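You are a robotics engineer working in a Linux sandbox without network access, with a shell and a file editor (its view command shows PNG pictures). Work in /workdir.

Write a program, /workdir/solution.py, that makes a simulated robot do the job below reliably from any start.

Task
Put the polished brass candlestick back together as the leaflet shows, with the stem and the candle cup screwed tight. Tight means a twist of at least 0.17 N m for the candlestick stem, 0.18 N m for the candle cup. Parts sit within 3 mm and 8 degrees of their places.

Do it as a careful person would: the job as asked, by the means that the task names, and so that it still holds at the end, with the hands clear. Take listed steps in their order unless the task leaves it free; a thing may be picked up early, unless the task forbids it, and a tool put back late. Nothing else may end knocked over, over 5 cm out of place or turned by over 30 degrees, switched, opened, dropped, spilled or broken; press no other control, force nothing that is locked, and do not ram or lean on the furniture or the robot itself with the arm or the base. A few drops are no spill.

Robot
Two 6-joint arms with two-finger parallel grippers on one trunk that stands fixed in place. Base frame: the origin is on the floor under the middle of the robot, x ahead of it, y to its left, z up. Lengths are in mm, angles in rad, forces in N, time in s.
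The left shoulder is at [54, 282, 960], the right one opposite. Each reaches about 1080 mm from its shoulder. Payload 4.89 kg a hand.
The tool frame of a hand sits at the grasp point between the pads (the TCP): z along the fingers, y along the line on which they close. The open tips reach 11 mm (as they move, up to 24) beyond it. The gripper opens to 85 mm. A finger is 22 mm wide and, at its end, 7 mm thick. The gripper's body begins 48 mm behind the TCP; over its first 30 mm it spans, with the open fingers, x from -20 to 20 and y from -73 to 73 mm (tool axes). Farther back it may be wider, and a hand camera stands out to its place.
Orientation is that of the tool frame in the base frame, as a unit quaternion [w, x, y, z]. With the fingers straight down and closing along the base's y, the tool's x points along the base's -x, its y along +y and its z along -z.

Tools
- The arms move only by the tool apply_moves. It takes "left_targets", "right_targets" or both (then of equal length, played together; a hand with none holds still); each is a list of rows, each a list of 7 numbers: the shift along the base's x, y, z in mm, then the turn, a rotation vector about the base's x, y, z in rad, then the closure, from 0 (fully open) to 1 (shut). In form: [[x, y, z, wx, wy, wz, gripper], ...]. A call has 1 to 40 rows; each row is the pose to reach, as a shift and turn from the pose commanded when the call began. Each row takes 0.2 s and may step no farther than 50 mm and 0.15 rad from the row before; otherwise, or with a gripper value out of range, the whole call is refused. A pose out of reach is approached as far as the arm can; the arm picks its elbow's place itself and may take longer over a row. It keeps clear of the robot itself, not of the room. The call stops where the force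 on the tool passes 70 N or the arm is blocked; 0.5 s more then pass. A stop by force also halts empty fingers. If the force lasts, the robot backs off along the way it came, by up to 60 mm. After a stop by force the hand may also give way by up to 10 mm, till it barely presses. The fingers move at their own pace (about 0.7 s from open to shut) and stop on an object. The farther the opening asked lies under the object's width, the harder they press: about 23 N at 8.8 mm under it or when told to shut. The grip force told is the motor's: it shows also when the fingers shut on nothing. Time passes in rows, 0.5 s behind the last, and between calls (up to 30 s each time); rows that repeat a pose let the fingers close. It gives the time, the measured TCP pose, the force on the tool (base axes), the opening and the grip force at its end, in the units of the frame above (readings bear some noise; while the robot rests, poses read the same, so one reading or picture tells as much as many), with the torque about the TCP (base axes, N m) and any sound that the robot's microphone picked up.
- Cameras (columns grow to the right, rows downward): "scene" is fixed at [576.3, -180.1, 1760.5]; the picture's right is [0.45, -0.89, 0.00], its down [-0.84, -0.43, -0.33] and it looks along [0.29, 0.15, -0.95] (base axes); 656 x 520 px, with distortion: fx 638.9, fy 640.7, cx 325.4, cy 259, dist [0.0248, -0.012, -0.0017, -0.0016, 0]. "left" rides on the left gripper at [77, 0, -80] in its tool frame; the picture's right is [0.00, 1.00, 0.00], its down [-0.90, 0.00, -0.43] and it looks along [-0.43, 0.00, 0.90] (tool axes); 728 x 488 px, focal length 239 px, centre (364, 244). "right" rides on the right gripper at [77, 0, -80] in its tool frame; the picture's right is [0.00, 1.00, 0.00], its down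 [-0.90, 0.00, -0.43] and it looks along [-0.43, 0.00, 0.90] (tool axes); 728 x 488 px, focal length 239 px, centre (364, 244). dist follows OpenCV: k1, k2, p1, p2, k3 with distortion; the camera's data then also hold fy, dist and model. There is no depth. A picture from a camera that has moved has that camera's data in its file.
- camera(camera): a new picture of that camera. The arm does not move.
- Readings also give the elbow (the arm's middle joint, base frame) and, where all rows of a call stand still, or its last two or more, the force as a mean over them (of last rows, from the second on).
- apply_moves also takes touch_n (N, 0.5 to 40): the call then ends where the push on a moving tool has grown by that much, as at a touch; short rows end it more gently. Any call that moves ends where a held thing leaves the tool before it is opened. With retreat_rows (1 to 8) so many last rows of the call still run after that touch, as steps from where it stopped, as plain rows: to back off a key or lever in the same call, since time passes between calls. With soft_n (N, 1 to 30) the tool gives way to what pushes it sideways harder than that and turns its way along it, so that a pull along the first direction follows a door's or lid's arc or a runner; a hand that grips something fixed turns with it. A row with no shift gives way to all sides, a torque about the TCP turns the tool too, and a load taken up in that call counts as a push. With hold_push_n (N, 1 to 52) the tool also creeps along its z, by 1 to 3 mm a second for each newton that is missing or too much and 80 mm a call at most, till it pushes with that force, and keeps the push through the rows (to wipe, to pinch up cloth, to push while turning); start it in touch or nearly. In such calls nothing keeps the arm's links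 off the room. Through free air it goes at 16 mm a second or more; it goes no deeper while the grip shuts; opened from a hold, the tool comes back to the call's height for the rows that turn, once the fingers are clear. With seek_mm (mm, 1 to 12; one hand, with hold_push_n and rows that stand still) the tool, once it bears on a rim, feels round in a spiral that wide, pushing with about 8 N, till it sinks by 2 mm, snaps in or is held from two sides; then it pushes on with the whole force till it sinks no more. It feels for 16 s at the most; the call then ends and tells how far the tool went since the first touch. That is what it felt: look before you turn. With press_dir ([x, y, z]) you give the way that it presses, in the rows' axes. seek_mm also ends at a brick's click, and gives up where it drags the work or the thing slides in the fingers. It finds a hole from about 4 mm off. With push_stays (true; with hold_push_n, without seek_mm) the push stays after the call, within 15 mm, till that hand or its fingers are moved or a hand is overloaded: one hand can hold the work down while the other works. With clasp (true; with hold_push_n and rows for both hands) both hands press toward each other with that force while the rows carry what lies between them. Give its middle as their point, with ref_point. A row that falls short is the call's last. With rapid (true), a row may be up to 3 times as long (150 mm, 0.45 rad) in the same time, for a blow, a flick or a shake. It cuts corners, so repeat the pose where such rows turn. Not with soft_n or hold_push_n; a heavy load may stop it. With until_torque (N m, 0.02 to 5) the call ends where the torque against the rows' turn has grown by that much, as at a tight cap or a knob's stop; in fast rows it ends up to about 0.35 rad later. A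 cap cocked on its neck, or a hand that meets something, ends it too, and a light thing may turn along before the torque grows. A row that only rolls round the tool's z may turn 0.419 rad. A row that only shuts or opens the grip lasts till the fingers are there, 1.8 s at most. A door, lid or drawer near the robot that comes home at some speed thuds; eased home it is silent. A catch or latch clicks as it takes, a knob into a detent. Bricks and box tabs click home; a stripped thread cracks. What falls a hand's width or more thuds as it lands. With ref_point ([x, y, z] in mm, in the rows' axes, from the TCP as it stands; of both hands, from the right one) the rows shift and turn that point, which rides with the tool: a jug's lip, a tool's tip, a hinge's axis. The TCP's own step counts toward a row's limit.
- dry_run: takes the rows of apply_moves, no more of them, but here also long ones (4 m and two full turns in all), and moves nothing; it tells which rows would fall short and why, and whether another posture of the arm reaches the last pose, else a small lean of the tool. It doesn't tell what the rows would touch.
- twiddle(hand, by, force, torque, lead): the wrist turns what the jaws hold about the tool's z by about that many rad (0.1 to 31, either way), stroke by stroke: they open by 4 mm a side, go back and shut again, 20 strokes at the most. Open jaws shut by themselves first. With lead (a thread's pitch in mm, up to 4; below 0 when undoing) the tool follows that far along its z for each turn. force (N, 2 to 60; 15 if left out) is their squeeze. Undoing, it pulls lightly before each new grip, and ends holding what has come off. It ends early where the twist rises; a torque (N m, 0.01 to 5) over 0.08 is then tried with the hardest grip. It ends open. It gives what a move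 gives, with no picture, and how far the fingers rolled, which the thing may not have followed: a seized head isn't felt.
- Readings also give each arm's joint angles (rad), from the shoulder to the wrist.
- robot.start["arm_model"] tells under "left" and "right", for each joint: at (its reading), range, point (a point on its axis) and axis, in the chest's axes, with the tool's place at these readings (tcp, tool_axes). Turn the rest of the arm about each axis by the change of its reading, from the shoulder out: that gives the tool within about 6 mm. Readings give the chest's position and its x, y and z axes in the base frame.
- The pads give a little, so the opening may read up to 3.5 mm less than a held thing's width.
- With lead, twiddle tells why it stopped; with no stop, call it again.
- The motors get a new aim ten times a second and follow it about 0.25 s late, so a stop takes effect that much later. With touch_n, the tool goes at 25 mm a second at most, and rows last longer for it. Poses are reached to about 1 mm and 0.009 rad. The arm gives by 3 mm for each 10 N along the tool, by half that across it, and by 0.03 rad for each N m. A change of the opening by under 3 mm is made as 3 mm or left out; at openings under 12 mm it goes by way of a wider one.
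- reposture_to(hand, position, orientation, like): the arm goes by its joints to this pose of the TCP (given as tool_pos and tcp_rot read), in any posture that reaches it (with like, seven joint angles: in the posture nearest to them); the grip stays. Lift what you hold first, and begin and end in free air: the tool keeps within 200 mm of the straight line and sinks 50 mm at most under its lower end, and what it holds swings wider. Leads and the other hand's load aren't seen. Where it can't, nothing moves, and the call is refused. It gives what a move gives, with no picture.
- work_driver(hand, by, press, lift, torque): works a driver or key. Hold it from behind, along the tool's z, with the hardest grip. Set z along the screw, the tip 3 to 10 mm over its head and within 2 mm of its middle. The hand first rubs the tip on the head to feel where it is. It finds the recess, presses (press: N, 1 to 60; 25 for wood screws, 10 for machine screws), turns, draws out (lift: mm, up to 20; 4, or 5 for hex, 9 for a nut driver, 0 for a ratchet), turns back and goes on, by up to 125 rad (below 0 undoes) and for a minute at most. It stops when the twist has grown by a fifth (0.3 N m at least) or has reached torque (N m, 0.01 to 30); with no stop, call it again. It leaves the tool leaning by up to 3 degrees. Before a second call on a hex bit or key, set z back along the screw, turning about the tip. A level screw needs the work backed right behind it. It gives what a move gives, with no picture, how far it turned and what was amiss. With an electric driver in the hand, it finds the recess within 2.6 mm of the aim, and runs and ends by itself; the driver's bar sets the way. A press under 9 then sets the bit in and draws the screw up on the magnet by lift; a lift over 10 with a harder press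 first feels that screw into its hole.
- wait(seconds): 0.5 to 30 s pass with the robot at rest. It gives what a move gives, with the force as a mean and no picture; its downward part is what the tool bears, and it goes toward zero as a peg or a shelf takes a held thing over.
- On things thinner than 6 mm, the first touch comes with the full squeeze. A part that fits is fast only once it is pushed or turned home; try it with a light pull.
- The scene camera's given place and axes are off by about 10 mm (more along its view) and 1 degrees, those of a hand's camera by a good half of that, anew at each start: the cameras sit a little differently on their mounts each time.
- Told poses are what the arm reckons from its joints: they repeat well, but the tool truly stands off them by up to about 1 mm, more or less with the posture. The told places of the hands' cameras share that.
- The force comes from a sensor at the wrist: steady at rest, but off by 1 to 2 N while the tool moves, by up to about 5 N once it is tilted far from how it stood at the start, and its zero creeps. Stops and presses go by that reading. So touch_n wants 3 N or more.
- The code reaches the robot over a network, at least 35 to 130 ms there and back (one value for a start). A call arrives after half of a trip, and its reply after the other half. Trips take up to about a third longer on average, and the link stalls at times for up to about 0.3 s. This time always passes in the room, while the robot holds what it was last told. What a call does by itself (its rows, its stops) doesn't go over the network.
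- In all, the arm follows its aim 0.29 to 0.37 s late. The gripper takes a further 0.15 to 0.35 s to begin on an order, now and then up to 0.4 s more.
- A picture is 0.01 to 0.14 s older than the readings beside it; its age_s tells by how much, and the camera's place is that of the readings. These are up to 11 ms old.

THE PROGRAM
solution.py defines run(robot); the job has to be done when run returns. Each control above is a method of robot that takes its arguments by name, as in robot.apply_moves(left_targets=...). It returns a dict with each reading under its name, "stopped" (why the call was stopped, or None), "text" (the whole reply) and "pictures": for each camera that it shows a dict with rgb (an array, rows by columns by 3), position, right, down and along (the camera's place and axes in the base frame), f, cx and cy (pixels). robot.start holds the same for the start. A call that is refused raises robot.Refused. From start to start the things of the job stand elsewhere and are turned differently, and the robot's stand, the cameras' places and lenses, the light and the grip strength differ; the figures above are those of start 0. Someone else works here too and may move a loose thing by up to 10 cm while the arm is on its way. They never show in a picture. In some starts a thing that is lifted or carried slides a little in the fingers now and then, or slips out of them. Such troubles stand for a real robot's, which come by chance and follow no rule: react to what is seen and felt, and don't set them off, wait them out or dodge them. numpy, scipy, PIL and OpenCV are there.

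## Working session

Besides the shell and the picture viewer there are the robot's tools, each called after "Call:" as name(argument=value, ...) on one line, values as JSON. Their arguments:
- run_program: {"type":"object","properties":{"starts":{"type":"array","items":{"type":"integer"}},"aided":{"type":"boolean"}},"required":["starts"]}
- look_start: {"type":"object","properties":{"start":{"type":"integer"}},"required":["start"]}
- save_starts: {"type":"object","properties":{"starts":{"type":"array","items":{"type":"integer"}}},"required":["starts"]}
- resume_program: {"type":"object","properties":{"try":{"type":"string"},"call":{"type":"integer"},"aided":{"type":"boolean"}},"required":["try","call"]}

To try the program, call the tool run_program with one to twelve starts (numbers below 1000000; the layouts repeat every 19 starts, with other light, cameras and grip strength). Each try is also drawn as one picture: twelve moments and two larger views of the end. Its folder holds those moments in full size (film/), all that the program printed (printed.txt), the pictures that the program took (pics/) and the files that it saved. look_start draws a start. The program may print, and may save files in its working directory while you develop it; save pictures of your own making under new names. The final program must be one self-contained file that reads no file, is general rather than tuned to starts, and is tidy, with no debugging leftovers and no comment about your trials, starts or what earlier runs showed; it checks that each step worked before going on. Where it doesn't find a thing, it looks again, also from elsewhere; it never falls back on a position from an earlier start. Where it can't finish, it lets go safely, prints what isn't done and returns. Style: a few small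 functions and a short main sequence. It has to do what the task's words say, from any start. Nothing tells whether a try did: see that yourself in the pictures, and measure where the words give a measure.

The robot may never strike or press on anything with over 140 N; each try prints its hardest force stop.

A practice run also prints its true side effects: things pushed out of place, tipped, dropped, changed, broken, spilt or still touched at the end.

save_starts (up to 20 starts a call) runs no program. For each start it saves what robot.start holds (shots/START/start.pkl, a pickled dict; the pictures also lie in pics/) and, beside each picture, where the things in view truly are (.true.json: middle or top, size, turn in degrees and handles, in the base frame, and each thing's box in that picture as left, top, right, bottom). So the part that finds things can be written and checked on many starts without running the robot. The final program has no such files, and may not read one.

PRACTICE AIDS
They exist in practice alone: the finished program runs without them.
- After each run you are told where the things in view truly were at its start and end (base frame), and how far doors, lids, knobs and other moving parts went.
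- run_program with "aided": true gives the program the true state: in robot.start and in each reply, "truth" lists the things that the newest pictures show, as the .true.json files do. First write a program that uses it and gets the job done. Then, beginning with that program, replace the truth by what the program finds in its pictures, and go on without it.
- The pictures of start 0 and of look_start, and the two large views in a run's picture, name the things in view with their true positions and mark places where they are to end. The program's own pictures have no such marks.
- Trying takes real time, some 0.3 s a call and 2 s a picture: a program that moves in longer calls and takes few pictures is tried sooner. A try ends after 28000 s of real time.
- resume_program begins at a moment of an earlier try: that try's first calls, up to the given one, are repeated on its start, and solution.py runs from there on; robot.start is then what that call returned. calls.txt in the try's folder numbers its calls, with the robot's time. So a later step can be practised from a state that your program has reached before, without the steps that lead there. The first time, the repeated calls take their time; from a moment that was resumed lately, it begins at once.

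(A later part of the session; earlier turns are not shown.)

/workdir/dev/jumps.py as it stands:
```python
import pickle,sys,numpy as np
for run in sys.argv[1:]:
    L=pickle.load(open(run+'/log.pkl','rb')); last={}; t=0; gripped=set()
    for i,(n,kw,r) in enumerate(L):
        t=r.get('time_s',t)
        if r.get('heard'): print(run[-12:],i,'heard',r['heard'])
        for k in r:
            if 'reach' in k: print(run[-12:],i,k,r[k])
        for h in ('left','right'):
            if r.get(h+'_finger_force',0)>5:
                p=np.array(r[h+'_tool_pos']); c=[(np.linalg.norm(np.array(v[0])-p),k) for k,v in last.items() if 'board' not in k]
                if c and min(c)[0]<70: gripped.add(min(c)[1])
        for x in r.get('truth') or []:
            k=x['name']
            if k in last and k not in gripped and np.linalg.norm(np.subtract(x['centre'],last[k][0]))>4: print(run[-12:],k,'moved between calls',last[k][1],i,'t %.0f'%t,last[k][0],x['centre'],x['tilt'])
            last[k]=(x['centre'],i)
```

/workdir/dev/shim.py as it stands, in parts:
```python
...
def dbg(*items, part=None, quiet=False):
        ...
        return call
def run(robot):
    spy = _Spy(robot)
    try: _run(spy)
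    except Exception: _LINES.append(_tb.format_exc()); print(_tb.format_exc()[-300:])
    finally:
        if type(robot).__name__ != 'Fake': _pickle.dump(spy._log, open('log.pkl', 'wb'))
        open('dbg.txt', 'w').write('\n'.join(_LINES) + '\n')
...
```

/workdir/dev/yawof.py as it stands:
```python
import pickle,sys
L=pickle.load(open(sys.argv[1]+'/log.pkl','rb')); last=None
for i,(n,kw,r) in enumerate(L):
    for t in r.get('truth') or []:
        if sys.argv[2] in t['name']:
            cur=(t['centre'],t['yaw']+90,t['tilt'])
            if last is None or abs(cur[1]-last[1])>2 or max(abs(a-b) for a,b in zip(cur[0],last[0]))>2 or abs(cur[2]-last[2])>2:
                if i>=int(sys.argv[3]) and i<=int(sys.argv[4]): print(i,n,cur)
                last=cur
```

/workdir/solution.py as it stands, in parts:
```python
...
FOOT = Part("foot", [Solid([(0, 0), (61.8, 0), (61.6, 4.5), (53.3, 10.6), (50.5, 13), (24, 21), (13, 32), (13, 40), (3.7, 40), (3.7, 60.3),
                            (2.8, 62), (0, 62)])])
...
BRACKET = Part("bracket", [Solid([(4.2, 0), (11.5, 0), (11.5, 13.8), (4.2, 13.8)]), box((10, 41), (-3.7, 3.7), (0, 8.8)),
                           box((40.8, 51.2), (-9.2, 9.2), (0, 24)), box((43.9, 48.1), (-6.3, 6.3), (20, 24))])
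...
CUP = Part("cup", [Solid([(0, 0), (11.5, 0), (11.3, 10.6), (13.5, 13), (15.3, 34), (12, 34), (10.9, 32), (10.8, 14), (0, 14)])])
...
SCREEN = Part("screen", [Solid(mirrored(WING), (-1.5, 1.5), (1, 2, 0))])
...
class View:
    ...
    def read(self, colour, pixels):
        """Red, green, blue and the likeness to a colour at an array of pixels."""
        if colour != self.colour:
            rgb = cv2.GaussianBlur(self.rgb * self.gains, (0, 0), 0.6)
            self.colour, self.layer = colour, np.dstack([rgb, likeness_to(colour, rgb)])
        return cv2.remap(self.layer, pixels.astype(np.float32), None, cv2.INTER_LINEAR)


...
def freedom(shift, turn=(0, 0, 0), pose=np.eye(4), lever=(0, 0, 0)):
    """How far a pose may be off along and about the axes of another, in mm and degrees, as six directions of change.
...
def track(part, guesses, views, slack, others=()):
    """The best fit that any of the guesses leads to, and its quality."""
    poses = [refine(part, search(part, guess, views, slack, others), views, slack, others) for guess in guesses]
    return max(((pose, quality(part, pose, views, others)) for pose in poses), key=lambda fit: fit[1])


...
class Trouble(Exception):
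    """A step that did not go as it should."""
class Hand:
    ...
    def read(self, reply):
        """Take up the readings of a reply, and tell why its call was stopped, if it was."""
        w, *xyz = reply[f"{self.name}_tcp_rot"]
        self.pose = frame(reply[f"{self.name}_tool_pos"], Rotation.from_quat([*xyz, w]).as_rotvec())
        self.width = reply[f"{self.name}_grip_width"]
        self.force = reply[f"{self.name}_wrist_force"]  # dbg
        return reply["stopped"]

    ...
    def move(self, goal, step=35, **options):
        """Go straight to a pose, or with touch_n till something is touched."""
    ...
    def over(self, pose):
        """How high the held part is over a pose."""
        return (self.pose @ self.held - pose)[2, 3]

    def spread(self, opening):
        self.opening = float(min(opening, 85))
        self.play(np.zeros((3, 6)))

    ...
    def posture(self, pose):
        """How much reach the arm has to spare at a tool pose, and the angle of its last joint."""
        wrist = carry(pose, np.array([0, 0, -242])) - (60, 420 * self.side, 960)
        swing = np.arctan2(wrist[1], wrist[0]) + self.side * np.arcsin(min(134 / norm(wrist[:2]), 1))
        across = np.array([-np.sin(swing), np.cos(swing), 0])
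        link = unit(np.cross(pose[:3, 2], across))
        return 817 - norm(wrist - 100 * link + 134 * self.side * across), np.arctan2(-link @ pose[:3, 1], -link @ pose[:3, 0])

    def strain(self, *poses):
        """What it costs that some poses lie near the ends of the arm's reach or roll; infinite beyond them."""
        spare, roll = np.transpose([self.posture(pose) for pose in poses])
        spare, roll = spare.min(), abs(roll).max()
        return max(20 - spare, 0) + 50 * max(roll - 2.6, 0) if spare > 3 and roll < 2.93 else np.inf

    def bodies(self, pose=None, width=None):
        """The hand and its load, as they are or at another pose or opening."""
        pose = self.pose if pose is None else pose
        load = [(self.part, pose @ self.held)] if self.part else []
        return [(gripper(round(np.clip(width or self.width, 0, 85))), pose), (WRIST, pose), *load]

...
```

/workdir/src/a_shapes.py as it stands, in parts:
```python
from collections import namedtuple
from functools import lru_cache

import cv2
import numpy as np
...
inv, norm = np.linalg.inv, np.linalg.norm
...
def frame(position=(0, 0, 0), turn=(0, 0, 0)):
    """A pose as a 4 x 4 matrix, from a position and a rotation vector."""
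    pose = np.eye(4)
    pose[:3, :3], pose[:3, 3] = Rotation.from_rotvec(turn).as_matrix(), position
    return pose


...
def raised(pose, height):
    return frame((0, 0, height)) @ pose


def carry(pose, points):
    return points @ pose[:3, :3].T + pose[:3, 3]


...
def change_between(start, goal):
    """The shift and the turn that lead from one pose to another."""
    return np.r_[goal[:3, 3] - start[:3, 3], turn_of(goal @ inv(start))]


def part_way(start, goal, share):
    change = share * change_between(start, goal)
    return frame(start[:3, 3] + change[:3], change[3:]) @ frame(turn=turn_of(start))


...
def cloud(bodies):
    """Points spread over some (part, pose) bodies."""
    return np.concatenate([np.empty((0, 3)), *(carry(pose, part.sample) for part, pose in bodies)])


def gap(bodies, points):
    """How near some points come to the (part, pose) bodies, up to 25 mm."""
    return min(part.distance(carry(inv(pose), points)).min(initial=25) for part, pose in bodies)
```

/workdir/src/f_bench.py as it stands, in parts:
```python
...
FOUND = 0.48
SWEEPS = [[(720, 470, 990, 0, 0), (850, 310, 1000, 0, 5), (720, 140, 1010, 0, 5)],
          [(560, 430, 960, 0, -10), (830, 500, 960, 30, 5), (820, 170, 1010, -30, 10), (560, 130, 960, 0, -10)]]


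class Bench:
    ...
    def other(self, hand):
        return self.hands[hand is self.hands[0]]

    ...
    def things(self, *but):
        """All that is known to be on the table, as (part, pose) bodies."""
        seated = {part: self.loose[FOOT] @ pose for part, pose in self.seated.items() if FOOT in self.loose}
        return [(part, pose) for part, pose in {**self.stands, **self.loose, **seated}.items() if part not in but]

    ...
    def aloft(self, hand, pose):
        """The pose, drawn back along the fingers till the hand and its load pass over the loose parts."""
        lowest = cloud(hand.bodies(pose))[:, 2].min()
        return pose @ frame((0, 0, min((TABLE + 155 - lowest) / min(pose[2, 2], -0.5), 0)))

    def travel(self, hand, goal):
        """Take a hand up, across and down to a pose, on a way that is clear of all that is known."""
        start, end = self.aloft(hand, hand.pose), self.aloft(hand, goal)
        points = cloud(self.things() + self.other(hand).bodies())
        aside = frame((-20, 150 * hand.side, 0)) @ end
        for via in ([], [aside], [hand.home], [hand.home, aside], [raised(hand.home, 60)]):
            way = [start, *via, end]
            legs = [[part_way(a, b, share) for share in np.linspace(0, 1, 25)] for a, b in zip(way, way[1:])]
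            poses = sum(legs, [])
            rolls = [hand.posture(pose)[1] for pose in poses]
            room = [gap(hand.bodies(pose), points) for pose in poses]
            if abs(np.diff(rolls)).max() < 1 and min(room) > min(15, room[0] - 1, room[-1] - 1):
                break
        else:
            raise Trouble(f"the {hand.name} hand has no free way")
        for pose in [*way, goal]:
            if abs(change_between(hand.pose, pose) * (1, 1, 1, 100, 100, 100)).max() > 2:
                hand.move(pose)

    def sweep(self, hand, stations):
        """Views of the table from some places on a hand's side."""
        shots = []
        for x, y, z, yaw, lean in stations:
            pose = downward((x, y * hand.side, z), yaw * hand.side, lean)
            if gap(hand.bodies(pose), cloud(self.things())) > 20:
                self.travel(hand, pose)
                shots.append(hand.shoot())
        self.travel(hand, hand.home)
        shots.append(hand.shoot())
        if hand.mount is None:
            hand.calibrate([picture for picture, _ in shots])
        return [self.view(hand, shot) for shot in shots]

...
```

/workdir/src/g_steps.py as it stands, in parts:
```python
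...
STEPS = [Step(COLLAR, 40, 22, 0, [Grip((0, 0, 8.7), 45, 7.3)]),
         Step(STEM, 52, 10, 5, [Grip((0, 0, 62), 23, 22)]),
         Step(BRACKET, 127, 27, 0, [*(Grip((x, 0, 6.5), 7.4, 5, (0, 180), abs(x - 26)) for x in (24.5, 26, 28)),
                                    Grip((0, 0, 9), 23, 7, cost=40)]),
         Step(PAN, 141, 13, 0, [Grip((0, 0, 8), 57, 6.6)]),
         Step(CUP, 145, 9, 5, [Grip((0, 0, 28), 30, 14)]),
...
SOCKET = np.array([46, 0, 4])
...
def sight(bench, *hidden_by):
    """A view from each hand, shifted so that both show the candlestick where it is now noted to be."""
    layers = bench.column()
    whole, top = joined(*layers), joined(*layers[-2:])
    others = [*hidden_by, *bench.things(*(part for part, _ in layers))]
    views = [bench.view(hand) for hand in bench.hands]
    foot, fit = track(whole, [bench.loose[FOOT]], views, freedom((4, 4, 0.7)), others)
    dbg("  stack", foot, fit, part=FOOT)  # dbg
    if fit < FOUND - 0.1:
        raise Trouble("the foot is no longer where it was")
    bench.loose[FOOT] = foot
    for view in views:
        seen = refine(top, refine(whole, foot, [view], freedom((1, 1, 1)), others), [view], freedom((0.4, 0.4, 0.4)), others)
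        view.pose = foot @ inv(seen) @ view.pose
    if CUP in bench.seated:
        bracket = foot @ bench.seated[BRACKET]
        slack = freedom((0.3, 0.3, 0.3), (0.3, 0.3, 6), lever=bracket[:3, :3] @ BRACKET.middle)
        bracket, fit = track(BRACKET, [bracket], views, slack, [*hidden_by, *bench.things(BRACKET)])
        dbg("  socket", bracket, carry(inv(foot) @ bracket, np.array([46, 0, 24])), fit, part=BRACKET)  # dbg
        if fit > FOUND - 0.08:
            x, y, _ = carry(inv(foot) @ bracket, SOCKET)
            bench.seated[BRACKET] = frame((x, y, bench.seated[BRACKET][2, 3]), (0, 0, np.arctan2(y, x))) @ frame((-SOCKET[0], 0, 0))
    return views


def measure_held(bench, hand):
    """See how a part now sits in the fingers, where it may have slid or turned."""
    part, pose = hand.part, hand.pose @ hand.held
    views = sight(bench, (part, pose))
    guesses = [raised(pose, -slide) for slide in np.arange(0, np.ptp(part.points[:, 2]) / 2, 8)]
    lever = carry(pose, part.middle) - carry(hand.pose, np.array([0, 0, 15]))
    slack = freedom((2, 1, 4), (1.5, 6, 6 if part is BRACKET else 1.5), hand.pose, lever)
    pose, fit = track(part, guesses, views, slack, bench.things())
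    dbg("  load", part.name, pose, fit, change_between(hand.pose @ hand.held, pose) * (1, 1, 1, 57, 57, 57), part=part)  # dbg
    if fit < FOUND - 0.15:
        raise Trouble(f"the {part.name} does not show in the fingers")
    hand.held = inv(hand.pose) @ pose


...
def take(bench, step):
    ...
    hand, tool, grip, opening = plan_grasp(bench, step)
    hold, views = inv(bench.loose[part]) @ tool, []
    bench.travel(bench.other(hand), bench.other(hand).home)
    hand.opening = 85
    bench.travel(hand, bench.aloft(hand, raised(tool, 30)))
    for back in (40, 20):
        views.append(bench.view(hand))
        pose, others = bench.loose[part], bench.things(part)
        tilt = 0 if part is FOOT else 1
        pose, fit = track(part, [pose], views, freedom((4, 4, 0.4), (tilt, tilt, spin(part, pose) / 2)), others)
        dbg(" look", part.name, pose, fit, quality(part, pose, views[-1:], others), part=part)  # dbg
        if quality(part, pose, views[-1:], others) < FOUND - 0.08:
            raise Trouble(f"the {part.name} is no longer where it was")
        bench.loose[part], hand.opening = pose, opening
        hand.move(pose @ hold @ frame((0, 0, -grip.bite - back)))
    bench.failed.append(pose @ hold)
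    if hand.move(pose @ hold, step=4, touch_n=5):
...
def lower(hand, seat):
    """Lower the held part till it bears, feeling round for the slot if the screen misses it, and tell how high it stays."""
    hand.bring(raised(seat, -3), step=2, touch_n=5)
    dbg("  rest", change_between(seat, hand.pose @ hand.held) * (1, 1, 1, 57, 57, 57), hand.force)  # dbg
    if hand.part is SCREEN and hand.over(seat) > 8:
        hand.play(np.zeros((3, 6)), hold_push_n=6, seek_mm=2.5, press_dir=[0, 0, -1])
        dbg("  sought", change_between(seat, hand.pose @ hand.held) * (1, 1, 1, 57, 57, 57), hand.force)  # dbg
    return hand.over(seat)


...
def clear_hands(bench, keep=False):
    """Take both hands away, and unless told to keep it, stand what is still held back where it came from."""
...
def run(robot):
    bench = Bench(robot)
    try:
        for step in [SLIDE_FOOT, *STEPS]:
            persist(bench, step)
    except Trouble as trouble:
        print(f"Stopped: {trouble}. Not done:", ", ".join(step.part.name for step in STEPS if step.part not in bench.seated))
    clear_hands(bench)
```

View /workdir/start0/pics/000_scene.png

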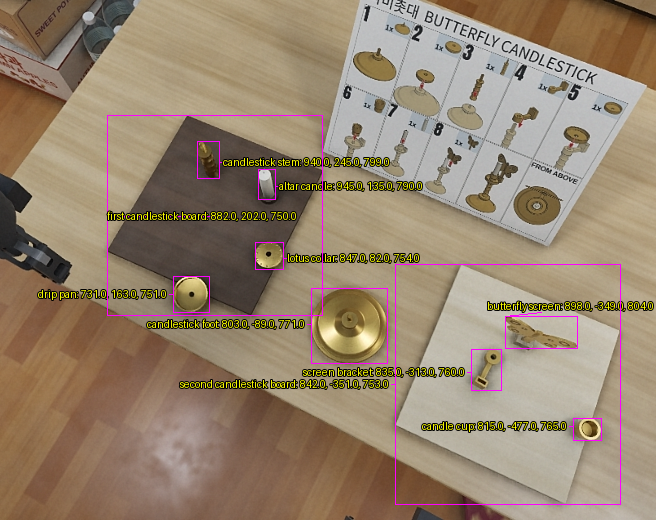

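```bash
cd /workdir; cat dev/calls.py; python dev/calls.py runs/017_start7 278 290 screen | cut -c1-260; python dev/yawof.py runs/017_start7 "second" 0 400; python dev/yawof.py runs/017_start7 "butterfly" 0 300; grep -n -A8 "plan screen" runs/017_start7/dbg.txt | cut -c1-170
```

```text
import sys,pickle; sys.path.insert(0,'/workdir/dev')
from viz import *
L=pickle.load(open(sys.argv[1]+'/log.pkl','rb'))
for i in range(int(sys.argv[2]),int(sys.argv[3])+1):
    n,kw,r=L[i]
    if n=='camera': print(i,n,kw,[ (t['centre'],t['tilt']) for t in r.get('truth',[]) if len(sys.argv)>4 and sys.argv[4] in t['name']]); continue
    h=kw.get('hand') or [k for k in kw if 'targets' in k][0].split('_')[0]
    P=toolpose(r,h); rows=kw.get(h+'_targets',[[0]])
    print(i,n,h,len(rows),np.round(rows[-1],2).tolist(),'->',P[:3,3].round(1),'z',P[:3,2].round(3),'yz %.3f'%P[2,1],'w',r[h+'_grip_width'],'F',r[h+'_wrist_force'],(r['stopped'] or '')[:70],[k for k in r if 'reach' in k or 'sound' in k or 'heard' in k])
278 apply_moves left 15 [-100.6, 257.5, 11.5, 0.37, 0.54, 1.18, 0.0] -> [ 619.6  329.7 1019.5] z [-0.006  0.004 -1.   ] yz 0.004 w 85.3 F [0.4, 0.1, -0.1]  []
279 apply_moves right 11 [105.85, -268.44, -97.92, -0.63, -0.01, 0.43, 0.0] -> [ 825.6 -449.7  910.1] z [ 0.083  0.012 -0.996] yz -0.084 w 85.3 F [0.2, 0.1, -0.6]  []
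280 camera {'camera': 'right'} [([785.0, -55.0, 879.0], 0), ([837.0, -448.0, 805.0], 1)]
281 apply_moves right 3 [6.44, 5.87, -6.71, -0.03, 0.0, -0.08, 0.68] -> [ 832.7 -444.   903.7] z [ 0.08  -0.027 -0.996] yz -0.079 w 26.9 F [0.5, -0.6, 0.1]  []
282 camera {'camera': 'right'} [([785.0, -55.0, 879.0], 0), ([837.0, -448.0, 805.0], 1)]
283 apply_moves right 3 [1.86, -2.57, -20.31, -0.01, -0.01, 0.08, 0.68] -> [ 834.4 -446.3  883.6] z [ 0.088 -0.027 -0.996] yz -0.084 w 26.9 F [0.7, -0.3, -0.1]  []
284 apply_moves right 11 [3.23, -1.32, -34.05, -0.0, -0.0, -0.0, 0.68] -> [ 837.6 -448.1  848.9] z [ 0.093 -0.034 -0.995] yz -0.088 w 26.9 F [0.8, -0.5, 0.2]  []
285 apply_moves right 3 [0.0, 0.0, 0.0, 0.0, 0.0, 0.0, 1.0] -> [ 837.6 -447.6  848.8] z [ 0.09  -0.034 -0.995] yz -0.085 w 2.7 F [0.2, -0.7, 0.0]  []
286 apply_moves right 5 [-2.71, 0.92, 29.86, 0.0, 0.0, 0.0, 1.0] -> [ 835.2 -446.3  879.4] z [ 0.093 -0.034 -0.995] yz -0.088 w 2.7 F [0.3, -0.7, -0.8]  []
287 apply_moves right 6 [-10.95, 4.05, 117.7, -0.0, -0.0, -0.0, 1.0] -> [ 824.3 -442.8  996.7] z [ 0.093 -0.034 -0.995] yz -0.088 w 2.7 F [0.3, -0.6, -0.5]  []
288 apply_moves right 14 [-12.08, 386.12, 40.18, 0.04, 0.09, -0.15, 1.0] -> [ 812.3  -56.5 1036.8] z [-0.004  0.001 -1.   ] yz 0.004 w 2.7 F [0.7, -0.4, -0.8]  []
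289 apply_moves left 11 [43.65, -298.11, -39.92, -0.22, -0.59, -0.67, 0.0] -> [663.4  31.4 979.4] z [ 0.436 -0.375 -0.818] yz -0.005 w 85.3 F [-0.2, -1.0, -0.1]  []
290 camera {'camera': 'left'} [([785.0, -55.0, 879.0], 0), ([812.0, -54.0, 992.0], 3)]
0 start ([776.0, -454.0, 753.0], 6.0, 0)
285 apply_moves ([787.0, -453.0, 753.0], 7.0, 0)
0 start ([832.0, -448.0, 804.0], 6.0, 4)
172 apply_moves ([837.0, -448.0, 804.0], 6.0, 1)
285 apply_moves ([842.0, -446.0, 804.0], 7.0, 5)
286 apply_moves ([840.0, -445.0, 835.0], 7.0, 5)
287 apply_moves ([829.0, -442.0, 952.0], 7.0, 5)
288 apply_moves ([812.0, -54.0, 992.0], -2.0, 3)
292 apply_moves ([812.0, -56.0, 963.0], -2.0, 0)
295 apply_moves ([812.0, -56.0, 951.0], -2.0, 0)
296 apply_moves ([812.0, -55.0, 927.0], -2.0, 1)
151:277 plan screen right 13.58 3 27 <828.3 -449.4 849.8 y97 t4.8>
152-280  look screen <844.8 -447.3 746.9 y-178 t4.8> 0.43 0.43 ERR[3.2 2.0 -2.1] t1 y6
153-282  look screen <846.9 -450.8 747.0 y-173 t5.5> 0.48 0.47 ERR[4.9 -1.1 -2.1] t1 y6
154-285  width 2.70 [0.2, -0.7, 0.0]
155-291   stack <767.2 -54.7 739.4 y0 t0.0> 0.65 ERR[1.2 0.3 -0.6] t0 y205
156-291   socket <766.7 -54.7 866.4 y-2 t0.1> [45.5 -1.49 151] 0.53 ERR[1.6 -0.3 -0.6] t0 y-1
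157-291   load screen <813.3 -51.8 935.5 y178 t2.9> 0.61 [1.23 4.26 0.97 2.57 -0.44 0.21] ERR[1.1 -0.6 -0.5] t3 y-2
158-294   stack <767.1 -54.9 739.6 y0 t0.0> 0.64 ERR[1.1 0.1 -0.4] t0 y205
159-294   socket <766.6 -55.0 866.5 y-2 t0.0> [45.5 -1.43 151] 0.55 ERR[1.5 -0.6 -0.4] t0 y-1
```

```bash
cd /workdir; grep -H "left the tool" runs/*/dbg.txt | grep TROUBLE | cut -c1-120; ls runs | wc -l; cat dev/rests.py; python dev/rests.py runs/01[3-7]*/dbg.txt | cut -c1-200
```

```text
runs/014_start0/dbg.txt:103 TROUBLE the right hand stopped in row 5 (right hand): the held thing left the tool; the comm
runs/014_start10/dbg.txt: 53 TROUBLE the left hand stopped in row 4 (left hand): the held thing left the tool; the comma
runs/014_start3/dbg.txt:129 TROUBLE the left hand stopped in row 5 (left hand): the held thing left the tool; the comman
runs/014_start3/dbg.txt:172 TROUBLE the left hand stopped in row 5 (left hand): the held thing left the tool; the comman
runs/017_start16/dbg.txt: 30 TROUBLE the right hand stopped in row 12 (right hand): the held thing left the tool; the co
runs/017_start8/dbg.txt:150 TROUBLE the right hand stopped in row 5 (right hand): the held thing left the tool; the comm
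56
import sys,re,collections
R=collections.defaultdict(list)
for f in sys.argv[1:]:
    part=None; rest=None
    for l in open(f):
        w=l.split()
        if len(w)>2 and w[1]=='load': part=w[2]
        if len(w)>2 and w[1]=='rest': rest=float(re.findall(r'\[([^\]]*)\]',l)[0].split()[2]); R[part].append('%.1f'%rest)
        if len(w)>2 and w[1]=='seen' and rest is not None and w[2]==part: R[part][-1]+='/%.1f'%float(re.findall(r'\[([^\]]*)\]',l)[0].split()[2]); rest=None
for k,v in R.items(): print(k,' '.join(v))
collar 0.2/-0.1 0.3/-0.4 -0.1/-0.3 21.1 0.9/0.1 0.8/-0.0 0.7/-0.1 0.4/0.1 0.9/0.0 0.6/-0.2 0.8/-0.2 0.1/-0.1 -0.2/0.0 0.7/-0.2 20.8 0.3/-0.0 21.4 20.7 0.8/-0.2 0.3/0.4 20.4 0.6/-0.0 -0.4/-0.3 21.4 22.
stem 5.4/5.2 5.0/4.9 5.0/5.2 4.3/4.8 4.8/5.0 5.4/5.5 4.6/4.4 5.4/5.6 -0.6/5.1 0.3/5.1 -0.4/4.9 -0.8/4.7 -0.1/5.1 -0.3/5.2 -0.1/4.8 -0.3/5.2 -0.0/5.2 -0.0/5.0 0.6/5.2 -0.2/5.0
bracket -1.4/0.3 0.3/0.8 -0.0/1.5 26.7 28.1 28.6 28.3/0.2 -0.1/1.1 0.3/1.5 0.8/1.3 -0.6/0.9 0.0/0.7 0.3/1.1 -1.9/1.6 1.2/1.2 -1.0/1.1 -0.0/1.8 -0.1/1.7 -1.0/1.4 -0.6/1.7 0.7/1.5 22.3 22.6 -2.7/1.4 -0.
pan -0.3/-0.5 0.2/-0.3 -0.5/-0.3 -0.3/-0.6 0.1/-0.8 -0.6/-1.1 0.1/-0.6 -0.5/-0.5 -0.7/-0.7 -0.7/-0.9 -0.3/-0.7 -0.5/-0.4 -0.6/-0.6 -0.7/-0.5 -0.7/-1.0 0.0/-0.3 -0.5/-0.3 10.1 10.5 10.6 -0.9/-0.8 0.5/-
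cup 5.0/4.7 5.7/5.1 5.6/4.7 5.7/5.1 5.8/5.3 7.4/4.8 5.3/5.0 5.0/5.5 -0.2/4.6 0.0/5.0 0.2/5.2 2.0/4.5 -0.2/4.6 0.7/4.8 0.3/4.5 0.2/4.9 0.2/4.9 1.0/5.0 0.2/5.0 0.6/4.7
candle -0.1/1.3 0.5/2.3 0.8/2.3 0.1/1.4 1.0/1.6 0.8/1.4 0.1/0.7 0.4/1.6 -2.1/0.2 -0.8/0.1 -0.9/0.4 -0.6/-0.0 -0.5/0.5 31.5 21.3 20.8 21.1 20.9 1.6/0.0 -0.4/-0.2 -0.3/0.1 -0.1/-0.4 -0.7/-0.4 -0.2/1.1 -
screen -0.2/-0.2 19.1 19.0 0.8/-0.3 0.5/0.0 19.8 19.9 19.6 19.5/0.4 19.9 18.2 13.2 -0.4/-0.1 18.6 18.7 18.6 18.7/20.8 18.8 19.1 18.8 19.4/21.7 17.6 18.1 18.8 19.4/19.2 19.2 20.6 19.1 19.2/20.4 20.3 18
```

```bash
cd /workdir; cp -r src src_017; python - <<'EOF'
import re
def sub(path, old, new):
    s=open(path).read(); assert s.count(old)==1,(path,old,s.count(old)); open(path,'w').write(s.replace(old,new))
sub('src/a_shapes.py','from functools import lru_cache\n','from functools import lru_cache\nfrom itertools import permutations\n')
s=open('src/f_bench.py').read()
a=s.index('    def travel(self'); b=s.index('    def sweep(self')
s=s[:a]+'''    def route(self, hand, start, end):
        """The poses of a way that is clear of all that is known and within the wrist's roll, with as few stops as will do."""
        points = cloud(self.things() + self.other(hand).bodies())
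        least = min(15, *(gap(hand.bodies(pose), points) - 1 for pose in (start, end)))
        shifts = np.multiply(DETOURS, (1, hand.side, 1))
        stops = [frame(shift) @ pose for shift in shifts for pose in (end, start)]
        stops = [start, end, *(pose for pose in [stops[0], hand.home, *stops[1:]] if hand.strain(pose) < np.inf)]

        @lru_cache(None)
        def clear(a, b):
            poses = [part_way(stops[a], stops[b], share) for share in np.linspace(0, 1, 25)]
            rolls = [hand.posture(pose)[1] for pose in poses]
            return abs(np.diff(rolls)).max() < 1 and all(gap(hand.bodies(pose), points) > least for pose in poses)

        for count in range(4):
            for via in permutations(range(2, len(stops)), count):
                if all(map(clear, (0, *via), (*via, 1))):
                    return [stops[index] for index in (0, *via, 1)]
        raise Trouble(f"the {hand.name} hand has no free way")

    def travel(self, hand, goal):
        """Take a hand up, across and down to a pose."""
        for pose in [*self.route(hand, self.aloft(hand, hand.pose), self.aloft(hand, goal)), goal]:
            if abs(change_between(hand.pose, pose) * (1, 1, 1, 100, 100, 100)).max() > 2:
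                hand.move(pose)

'''+s[b:]
s=s.replace('''(560, 130, 960, 0, -10)]]
''','''(560, 130, 960, 0, -10)]]
DETOURS = [(-20, 150, 0), (0, 0, 70), (80, 100, 0), (-100, 100, 0), (-130, 0, 0)]
''')
open('src/f_bench.py','w').write(s)

s=open('src/g_steps.py').read()
a=s.index('    if CUP in bench.seated:'); b=s.index('def measure_held')
s=s[:a]+'''    if CUP in bench.seated:
        see_socket(bench, views, [*hidden_by, *bench.things(BRACKET)])
    return views


def see_socket(bench, views, others):
    """Note where the clamped bracket holds the screen's socket, looking all round the stem if it has swung away."""
    foot, noted, best = bench.loose[FOOT], bench.seated[BRACKET], FOUND - 0.08
    for swing in range(0, 360, 20):
        guess = foot @ frame(turn=(0, 0, np.radians(swing))) @ noted
        slack = freedom((0.3, 0.3, 0.3), (0.3, 0.3, 6), lever=guess[:3, :3] @ BRACKET.middle)
        pose, fit = track(BRACKET, [guess], views, slack, others)
        if swing == 0 or fit > best: dbg("  socket", swing, pose, carry(inv(foot) @ pose, np.array([46, 0, 24])), fit, part=BRACKET)  # dbg
        if fit > best:
            x, y, _ = carry(inv(foot) @ pose, SOCKET)
            bench.seated[BRACKET] = frame((x, y, noted[2, 3]), (0, 0, np.arctan2(y, x))) @ frame((-SOCKET[0], 0, 0))
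            best = fit + 0.04
        if best > FOUND + 0.04:
            break


'''+s[b:]
open('src/g_steps.py','w').write(s)
sub('src/g_steps.py','''    """Lower the held part till it bears, feeling round for the slot if the screen misses it, and tell how high it stays."""''','''    """Lower the held part till it bears, feeling round for the way on if it stands on a rim, and tell how high it stays."""''')
sub('src/g_steps.py','if hand.part is SCREEN and hand.over(seat) > 8:','if hand.over(seat) > 8:')
sub('src/g_steps.py','tilt = 0 if part is FOOT else 1','tilt = {FOOT: 0, SCREEN: 3}.get(part, 1)')
sub('src/g_steps.py','''    except Trouble as trouble:
        print(f"Stopped: {trouble}. Not done:", ", ".join(step.part.name for step in STEPS if step.part not in bench.seated))
    clear_hands(bench)
''','''    except Trouble as trouble:
        print(f"Stopped: {trouble}. Not done:", ", ".join(step.part.name for step in STEPS if step.part not in bench.seated))
    withdraw(bench)
''')
sub('src/g_steps.py','''def run(robot):''','''def withdraw(bench):
    """End with both hands empty and away from the work."""
    for _ in range(3):
        try:
            return clear_hands(bench)
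        except (Trouble, bench.robot.Refused) as trouble:
            print(f"The hands are not yet clear: {trouble}")


def run(robot):''')
EOF
cat >> dev/shim.py <<'EOF'
# ---- practice faults (development only)
_MISS = {}   # part name -> mm of deliberate miss on the first lowering
_DROP = {}   # part name -> (extra lift, sideways shift, tilt in degrees) at which it is let fall after the first pick
#FAULTS
_lower = lower
def lower(hand, seat):
    miss = _MISS.pop(hand.part.name, 0)
    if miss:
        angle = hand.pose[0, 3] * 7.3 + len(hand.part.name)
        shift = frame((miss * np.cos(angle), miss * np.sin(angle), 0))
        hand.move(raised(hand.pose, 6)); hand.move(shift @ raised(hand.pose, -6)); seat = shift @ seat
        dbg('MISS', hand.part.name, shift[:2, 3])
    return _lower(hand, seat)
_pick_up = pick_up
def pick_up(bench, step):
    hand = _pick_up(bench, step)
    if step.part.name in _DROP:
        lift, side, tilt = _DROP.pop(step.part.name)
        angle = hand.pose[0, 3] * 7.3
        hand.move(raised(hand.pose, lift))
        if side or tilt: hand.move(frame((side * np.cos(angle), side * np.sin(angle), 0)) @ hand.pose @ frame(turn=(0, np.radians(tilt), 0)))
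        hand.spread(hand.width + 8); hand.spread(0)
        dbg('DROP', step.part.name)
        raise Trouble('let fall for practice')
    return hand
EOF
cat > build.sh <<'EOF'
#!/bin/sh
cd /workdir
if [ "$1" = final ]; then cat src/*.py | grep -v '# dbg$' > solution.py; else cat src/*.py dev/shim.py | sed "s/^#FAULTS/$1/" > solution.py; fi
python -c "import ast;ast.parse(open('solution.py').read())" && wc -l solution.py
EOF
./build.sh "_MISS = {'collar': 2, 'bracket': 2, 'pan': 2, 'candle': 2}"; tail -28 solution.py | head -8
```

```text
1113 solution.py
    _STATES[step.part.name] = (_CALLS[0], {k: {p.name: T for p, T in getattr(bench, k).items()} for k in ('loose', 'stands', 'seated')}, [(h.mount, h.gains) for h in bench.hands])
    _pickle.dump(_STATES, open('states.pkl', 'wb'))
    return _persist(bench, step)
# ---- practice faults (development only)
_MISS = {}   # part name -> mm of deliberate miss on the first lowering
_DROP = {}   # part name -> (extra lift, sideways shift, tilt in degrees) at which it is let fall after the first pick
_MISS = {'collar': 2, 'bracket': 2, 'pan': 2, 'candle': 2}
_lower = lower
```

Call:
run_program(starts=[16,6,7], aided=true)

```text
start 16: the program ran to its end; ended at 702 s after 257 calls; force stops 0; side effects: none; picture: runs/018_start16/film.png
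truly, at the start (base frame, mm): candlestick foot middle [765.0, -186.0, 771.0], turned -6.0 degrees; lotus collar middle [655.0, 94.0, 754.0], turned -29.0 degrees; screen bracket middle [726.0, -413.0, 760.0], turned -23.0 degrees; drip pan middle [762.0, 103.0, 753.0], turned -4.0 degrees; altar candle middle [833.0, 38.0, 790.0], turned -80.0 degrees; butterfly screen middle [780.0, -458.0, 804.0], turned -90.0 degrees; candlestick stem middle [815.0, 146.0, 799.0], turned -80.0 degrees; candle cup middle [728.0, -555.0, 765.0], turned -179.0 degrees; first candlestick board middle [762.0, 97.0, 750.0], turned -80.0 degrees; second candlestick board middle [723.0, -458.0, 753.0], turned -90.0 degrees
truly, at the end (base frame, mm): candlestick foot middle [635.0, -215.0, 771.0], turned -24.0 degrees; lotus collar middle [636.0, -215.0, 786.0], turned -38.0 degrees; screen bracket middle [654.0, -216.0, 879.0], turned -93.0 degrees; drip pan middle [636.0, -215.0, 886.0], turned -26.0 degrees; altar candle middle [635.0, -215.0, 942.0], turned -83.0 degrees; butterfly screen middle [680.0, -217.0, 927.0], turned -93.0 degrees; candlestick stem middle [635.0, -215.0, 843.0], turned -100.0 degrees; candle cup middle [635.0, -215.0, 902.0], turned 157.0 degrees; second candlestick board middle [723.0, -458.0, 753.0], turned -90.0 degrees; first candlestick board middle [762.0, 97.0, 750.0], turned -80.0 degrees

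start 6: the program ran to its end; ended at 713 s after 266 calls; force stops 0; side effects: none; picture: runs/018_start6/film.png
truly, at the start (base frame, mm): candlestick foot middle [717.0, -35.0, 771.0], turned 28.0 degrees; lotus collar middle [761.0, 343.0, 754.0], turned 98.0 degrees; screen bracket middle [656.0, -441.0, 760.0], turned 30.0 degrees; drip pan middle [552.0, 186.0, 753.0], turned -24.0 degrees; altar candle middle [743.0, 165.0, 790.0], turned -92.0 degrees; butterfly screen middle [708.0, -415.0, 804.0], turned -84.0 degrees; candlestick stem middle [746.0, 275.0, 799.0], turned -92.0 degrees; candle cup middle [689.0, -529.0, 765.0], turned 29.0 degrees; second candlestick board middle [652.0, -422.0, 753.0], turned -84.0 degrees; first candlestick board middle [685.0, 237.0, 750.0], turned -92.0 degrees
truly, at the end (base frame, mm): candlestick foot middle [717.0, -35.0, 771.0], turned 25.0 degrees; lotus collar middle [718.0, -36.0, 786.0], turned 140.0 degrees; screen bracket middle [736.0, -36.0, 879.0], turned -92.0 degrees; drip pan middle [717.0, -36.0, 886.0], turned -29.0 degrees; altar candle middle [717.0, -36.0, 942.0], turned -91.0 degrees; butterfly screen middle [764.0, -37.0, 927.0], turned -92.0 degrees; candlestick stem middle [717.0, -35.0, 843.0], turned -116.0 degrees; candle cup middle [717.0, -35.0, 902.0], turned 21.0 degrees; second candlestick board middle [652.0, -422.0, 753.0], turned -84.0 degrees; first candlestick board middle [685.0, 237.0, 750.0], turned -92.0 degrees
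screen: the screen is no longer where it was

start 7: the program ran to its end; ended at 747 s after 285 calls; force stops 0; side effects: none; picture: runs/018_start7/film.png
truly, at the start (base frame, mm): candlestick foot middle [874.0, -193.0, 771.0], turned 117.0 degrees; lotus collar middle [760.0, 106.0, 754.0], turned 132.0 degrees; screen bracket middle [770.0, -422.0, 760.0], turned -2.0 degrees; drip pan middle [788.0, 280.0, 753.0], turned 134.0 degrees; altar candle middle [869.0, 137.0, 790.0], turned -96.0 degrees; butterfly screen middle [832.0, -448.0, 804.0], turned -84.0 degrees; candlestick stem middle [880.0, 247.0, 799.0], turned -96.0 degrees; candle cup middle [719.0, -554.0, 765.0], turned 166.0 degrees; second candlestick board middle [776.0, -454.0, 753.0], turned -84.0 degrees; first candlestick board middle [816.0, 213.0, 750.0], turned -96.0 degrees
truly, at the end (base frame, mm): candlestick foot middle [775.0, -51.0, 771.0], turned 106.0 degrees; lotus collar middle [775.0, -51.0, 786.0], turned 123.0 degrees; screen bracket middle [794.0, -53.0, 879.0], turned -98.0 degrees; drip pan middle [775.0, -50.0, 886.0], turned 116.0 degrees; altar candle middle [775.0, -50.0, 942.0], turned -94.0 degrees; butterfly screen middle [821.0, -57.0, 927.0], turned -99.0 degrees; candlestick stem middle [775.0, -51.0, 843.0], turned -117.0 degrees; candle cup middle [775.0, -51.0, 902.0], turned 140.0 degrees; second candlestick board middle [783.0, -453.0, 753.0], turned -84.0 degrees; first candlestick board middle [816.0, 213.0, 750.0], turned -96.0 degrees
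foot: the fingers did not close on the foot
```

```bash
cd /workdir; for s in 16 6 7; do echo == $s; grep -E "MISS|rest|sought|TROUBLE|look screen|stop|width" runs/018_start$s/dbg.txt | cut -c1-150; done; python dev/jumps.py runs/018_start16 runs/018_start6 runs/018_start7 | cut -c1-200
```

```text
== 16
 29  width 7.60 [0.3, -0.6, -0.2]
 42  width 43.70 [0.3, 0.1, 0.2]
 55 MISS collar [1.53 1.29]
 56    stop left stopped in row 5 (left hand): the force on the tool changed by as much as was asked; the c [638 -214 827] [0.1, 0.2, 0.4]
 56   rest [0.54 -0.66 22.6 0.03 -0.06 -0.24] [0.1, 0.2, 0.4]
 57   sought [-1.87 -1.19 0.84 -0.03 0.66 0.23] [0.4, 0.2, 0.6]
 72  width 22.90 [0.4, 0.2, 0.3]
 84    stop left stopped in row 7 (left hand): the force on the tool changed by as much as was asked; the c [637 -215 862] [-1.9, 1.6, -2.9]
 84   rest [-0.56 0.22 0.08 0.01 0.16 0.1] [-1.9, 1.6, -2.9]
111  width 21.20 [0.7, -0.2, 0.1]
123 MISS bracket [-1.43 -1.4]
124    stop right stopped in row 10 (right hand): the force on the tool changed by as much as was asked; the [632 -215 908] [1.3, 0.6, -1.4]
124   rest [0.8 0.32 14 0.13 0.05 -0.1] [1.3, 0.6, -1.4]
125   sought [0.36 1.71 0.35 -0.55 -0.53 -0.02] [0.9, -1.1, 1.0]
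140  width 57.50 [-0.4, 0.1, 0.3]
153 MISS pan [0.97 1.75]
154    stop left stopped in row 5 (left hand): the force on the tool changed by as much as was asked; the c [637 -213 917] [0.2, 0.3, 0.4]
154   rest [0.19 0.24 13 0.03 -0.06 0.42] [0.2, 0.3, 0.4]
155   sought [-0.71 -0.98 -0.02 -0.02 0.19 -0.02] [0.1, 0.2, 0.3]
169  width 30.40 [0.5, 0.8, 0.3]
180    stop right stopped in row 7 (right hand): the force on the tool changed by as much as was asked; the  [636 -215 928] [0.1, 0.8, 0.7]
180   rest [-0.4 -0.08 0.14 -0.24 0.21 0.16] [0.1, 0.8, 0.7]
204  width 19.90 [0.2, 0.2, 0.0]
217 MISS candle [1.92 0.56]
218   rest [-0.96 -1.06 -0.65 -0.28 0.03 -0.06] [-2.0, -2.1, 2.7]
227  look screen <785.1 -456.6 747.8 y0 t4.2> 0.69 0.69 ERR[1.0 0.9 -0.2] t4 y0
229  look screen <785.4 -456.6 747.7 y-0 t4.5> 0.68 0.64 ERR[1.0 1.0 -0.4] t4 y0
232  width 2.70 [0.0, 0.7, -0.2]
243    stop right stopped in row 6 (right hand): the force on the tool changed by as much as was asked; the  [681 -217 996] [0.4, 0.2, 0.2]
243   rest [0.29 0.51 19.6 0.18 -0.06 0.26] [0.4, 0.2, 0.2]
244   sought [-1.53 0.79 -0.63 0.6 0.49 0.26] [-0.2, 0.8, 0.6]
== 6
 30  width 45.20 [0.1, 0.4, 1.2]
 43 MISS collar [1.96 0.42]
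 44    stop left stopped in row 5 (left hand): the force on the tool changed by as much as was asked; the c [721 -36.3 826] [0.5, 0.1, 1.1]
 44   rest [0.47 -0.81 21.7 -0.08 0.11 -0.47] [0.5, 0.1, 1.1]
 45   sought [-1.65 -0.48 -0.34 -0.26 -0.08 -0.47] [0.1, 0.3, 1.2]
 60  width 23.20 [-0.1, -0.2, 0.9]
 72    stop left stopped in row 6 (left hand): the force on the tool changed by as much as was asked; the c [718 -35.6 863] [0.0, 0.5, -2.3]
 72   rest [-0.72 0.6 -0.26 0.1 0.15 0.27] [0.0, 0.5, -2.3]
 99  width 8.10 [-0.3, 0.0, 0.6]
111 MISS bracket [-0.96 1.75]
112    stop right stopped in row 7 (right hand): the force on the tool changed by as much as was asked; the  [744 -31.1 924] [0.2, 0.4, 0.2]
112   rest [-0.49 -0.25 24.1 0.09 -0.16 0.04] [0.2, 0.4, 0.2]
113   sought [1.19 -1.69 -3.23 0.19 0.07 0.03] [-1.1, 0.1, 1.0]
128  width 57.10 [0.4, 0.2, 0.6]
140 MISS pan [1.26 -1.55]
141    stop left stopped in row 6 (left hand): the force on the tool changed by as much as was asked; the c [719 -37.1 917] [0.0, 0.0, 1.6]
141   rest [0.23 -0.18 12 -0.18 0.17 -0.04] [0.0, 0.0, 1.6]
142   sought [-1.29 1.49 -0.89 0.02 0.47 -0.04] [0.2, 0.1, 1.4]
156  width 29.60 [-0.1, 1.0, 0.0]
167    stop right stopped in row 6 (right hand): the force on the tool changed by as much as was asked; the  [717 -35.2 930] [-0.4, 0.8, 0.3]
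167   rest [-0.83 -0.21 0.36 -0.29 0.16 0.07] [-0.4, 0.8, 0.3]
191  width 20.00 [0.5, 0.2, 0.9]
203 MISS candle [0.07 -2]
204    stop left stopped in row 6 (left hand): the force on the tool changed by as much as was asked; the c [717 -36.9 984] [0.6, 1.1, 0.9]
204   rest [0.34 0.68 17.4 -0.17 -0.05 0.07] [0.6, 1.1, 0.9]
205   sought [0.28 2.01 -0.5 -0.06 -0.08 0.07] [0.9, 0.5, 1.2]
214  look screen <728.1 -416.8 748.5 y-180 t6.2> 0.35 0.35 ERR[6.7 0.9 0.3] t5 y6
214 TROUBLE the screen is no longer where it was
237  look screen <710.3 -415.0 748.2 y-174 t5.5> 0.71 0.71 ERR[-0.3 0.7 0.1] t5 y6
239  look screen <709.9 -414.7 748.1 y-174 t5.8> 0.72 0.69 ERR[-0.5 0.9 -0.1] t5 y6
242  width 2.90 [-0.8, 1.2, -0.5]
253   rest [0.16 0.07 0.12 0.09 0.2 -0.22] [-0.6, 0.1, 4.9]
== 7
 29  width 0.00 [0.5, -0.1, 0.1]
 29 TROUBLE the fingers did not close on the foot
 60  width 7.60 [0.4, 0.3, -0.1]
 73  width 46.00 [-0.6, -0.1, 0.8]
 86 MISS collar [0.23 -1.99]
 87    stop left stopped in row 5 (left hand): the force on the tool changed by as much as was asked; the c [776 -51.9 827] [-0.3, 0.1, 0.4]
 87   rest [0.58 -0.11 23.3 0.06 -0.05 0.03] [-0.3, 0.1, 0.4]
 88   sought [-0.99 1.7 1.33 -0.13 0.12 0.02] [-0.4, 0.1, 0.1]
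103  width 23.10 [0.3, 0.0, 0.6]
115    stop left stopped in row 6 (left hand): the force on the tool changed by as much as was asked; the c [775 -49.9 861] [-2.6, -1.1, -2.1]
115   rest [-0.87 -0.11 0.25 -0.14 0.06 -0.26] [-2.6, -1.1, -2.1]
142  width 8.00 [0.3, 0.5, -1.2]
154 MISS bracket [0.55 -1.92]
155    stop right stopped in row 18 (right hand): the force on the tool changed by as much as was asked; the [794 -50.1 896] [0.3, 0.7, 1.0]
155   rest [-0.01 1.04 -0.3 0.06 -0.31 -0.17] [0.3, 0.7, 1.0]
170  width 57.50 [-0.6, -0.3, 0.5]
182 MISS pan [0.06 2]
183    stop left stopped in row 6 (left hand): the force on the tool changed by as much as was asked; the c [776 -48.6 916] [-0.6, -0.7, -0.2]
183   rest [0.44 -0.64 12.7 -0.1 -0.15 -0.12] [-0.6, -0.7, -0.2]
184   sought [-0.18 -1.21 0.74 -0.26 0.13 -0.12] [-0.3, -0.1, 1.3]
198  width 29.60 [0.4, -0.1, -0.4]
209    stop right stopped in row 6 (right hand): the force on the tool changed by as much as was asked; the  [774 -51.7 927] [0.0, 0.2, -0.1]
209   rest [-0.13 -0.14 0.34 -0.09 -0.3 -0.32] [0.0, 0.2, -0.1]
233  width 19.90 [-0.3, -0.1, 0.3]
245 MISS candle [1.83 -0.8]
246    stop left stopped in row 7 (left hand): the force on the tool changed by as much as was asked; the c [774 -49.8 981] [-1.1, 0.3, 0.0]
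246   rest [-0.77 0.2 16.4 0.08 -0.07 0.06] [-1.1, 0.3, 0.0]
247   sought [0.47 0.41 0.12 -0.12 0.35 1.56] [-8.1, -0.8, 8.3]
256  look screen <844.3 -450.8 746.8 y-178 t5.9> 0.49 0.49 ERR[2.9 1.0 -1.3] t2 y6
258  look screen <844.8 -454.4 746.9 y-178 t8.2> 0.48 0.48 ERR[3.2 0.1 -1.5] t2 y6
261  width 3.10 [1.0, -1.3, 0.8]
272    stop right stopped in row 16 (right hand): the force on the tool changed by as much as was asked; the [821 -51.6 972] [-0.3, -0.7, 0.0]
272   rest [0.22 0.23 0.01 0.36 -0.03 -0.16] [-0.3, -0.7, 0.0]
s/018_start6 butterfly screen moved between calls 96 97 t 294 [708.0, -415.0, 804.0] [716.0, -415.0, 804.0] 5
s/018_start7 candlestick foot moved between calls 26 27 t 58 [874.0, -193.0, 771.0] [825.0, -176.0, 771.0] 0
s/018_start7 butterfly screen moved between calls 139 140 t 375 [832.0, -448.0, 804.0] [837.0, -448.0, 804.0] 2
s/018_start7 second candlestick board moved between calls 260 261 t 703 [776.0, -454.0, 753.0] [782.0, -454.0, 753.0] 0
s/018_start7 274 right hand out of reach, approached as far as the arm can row 2 (row 2: joint 3 at its end (1 is at the shoulder); short by 8.0 mm and 0.0 rad)
```

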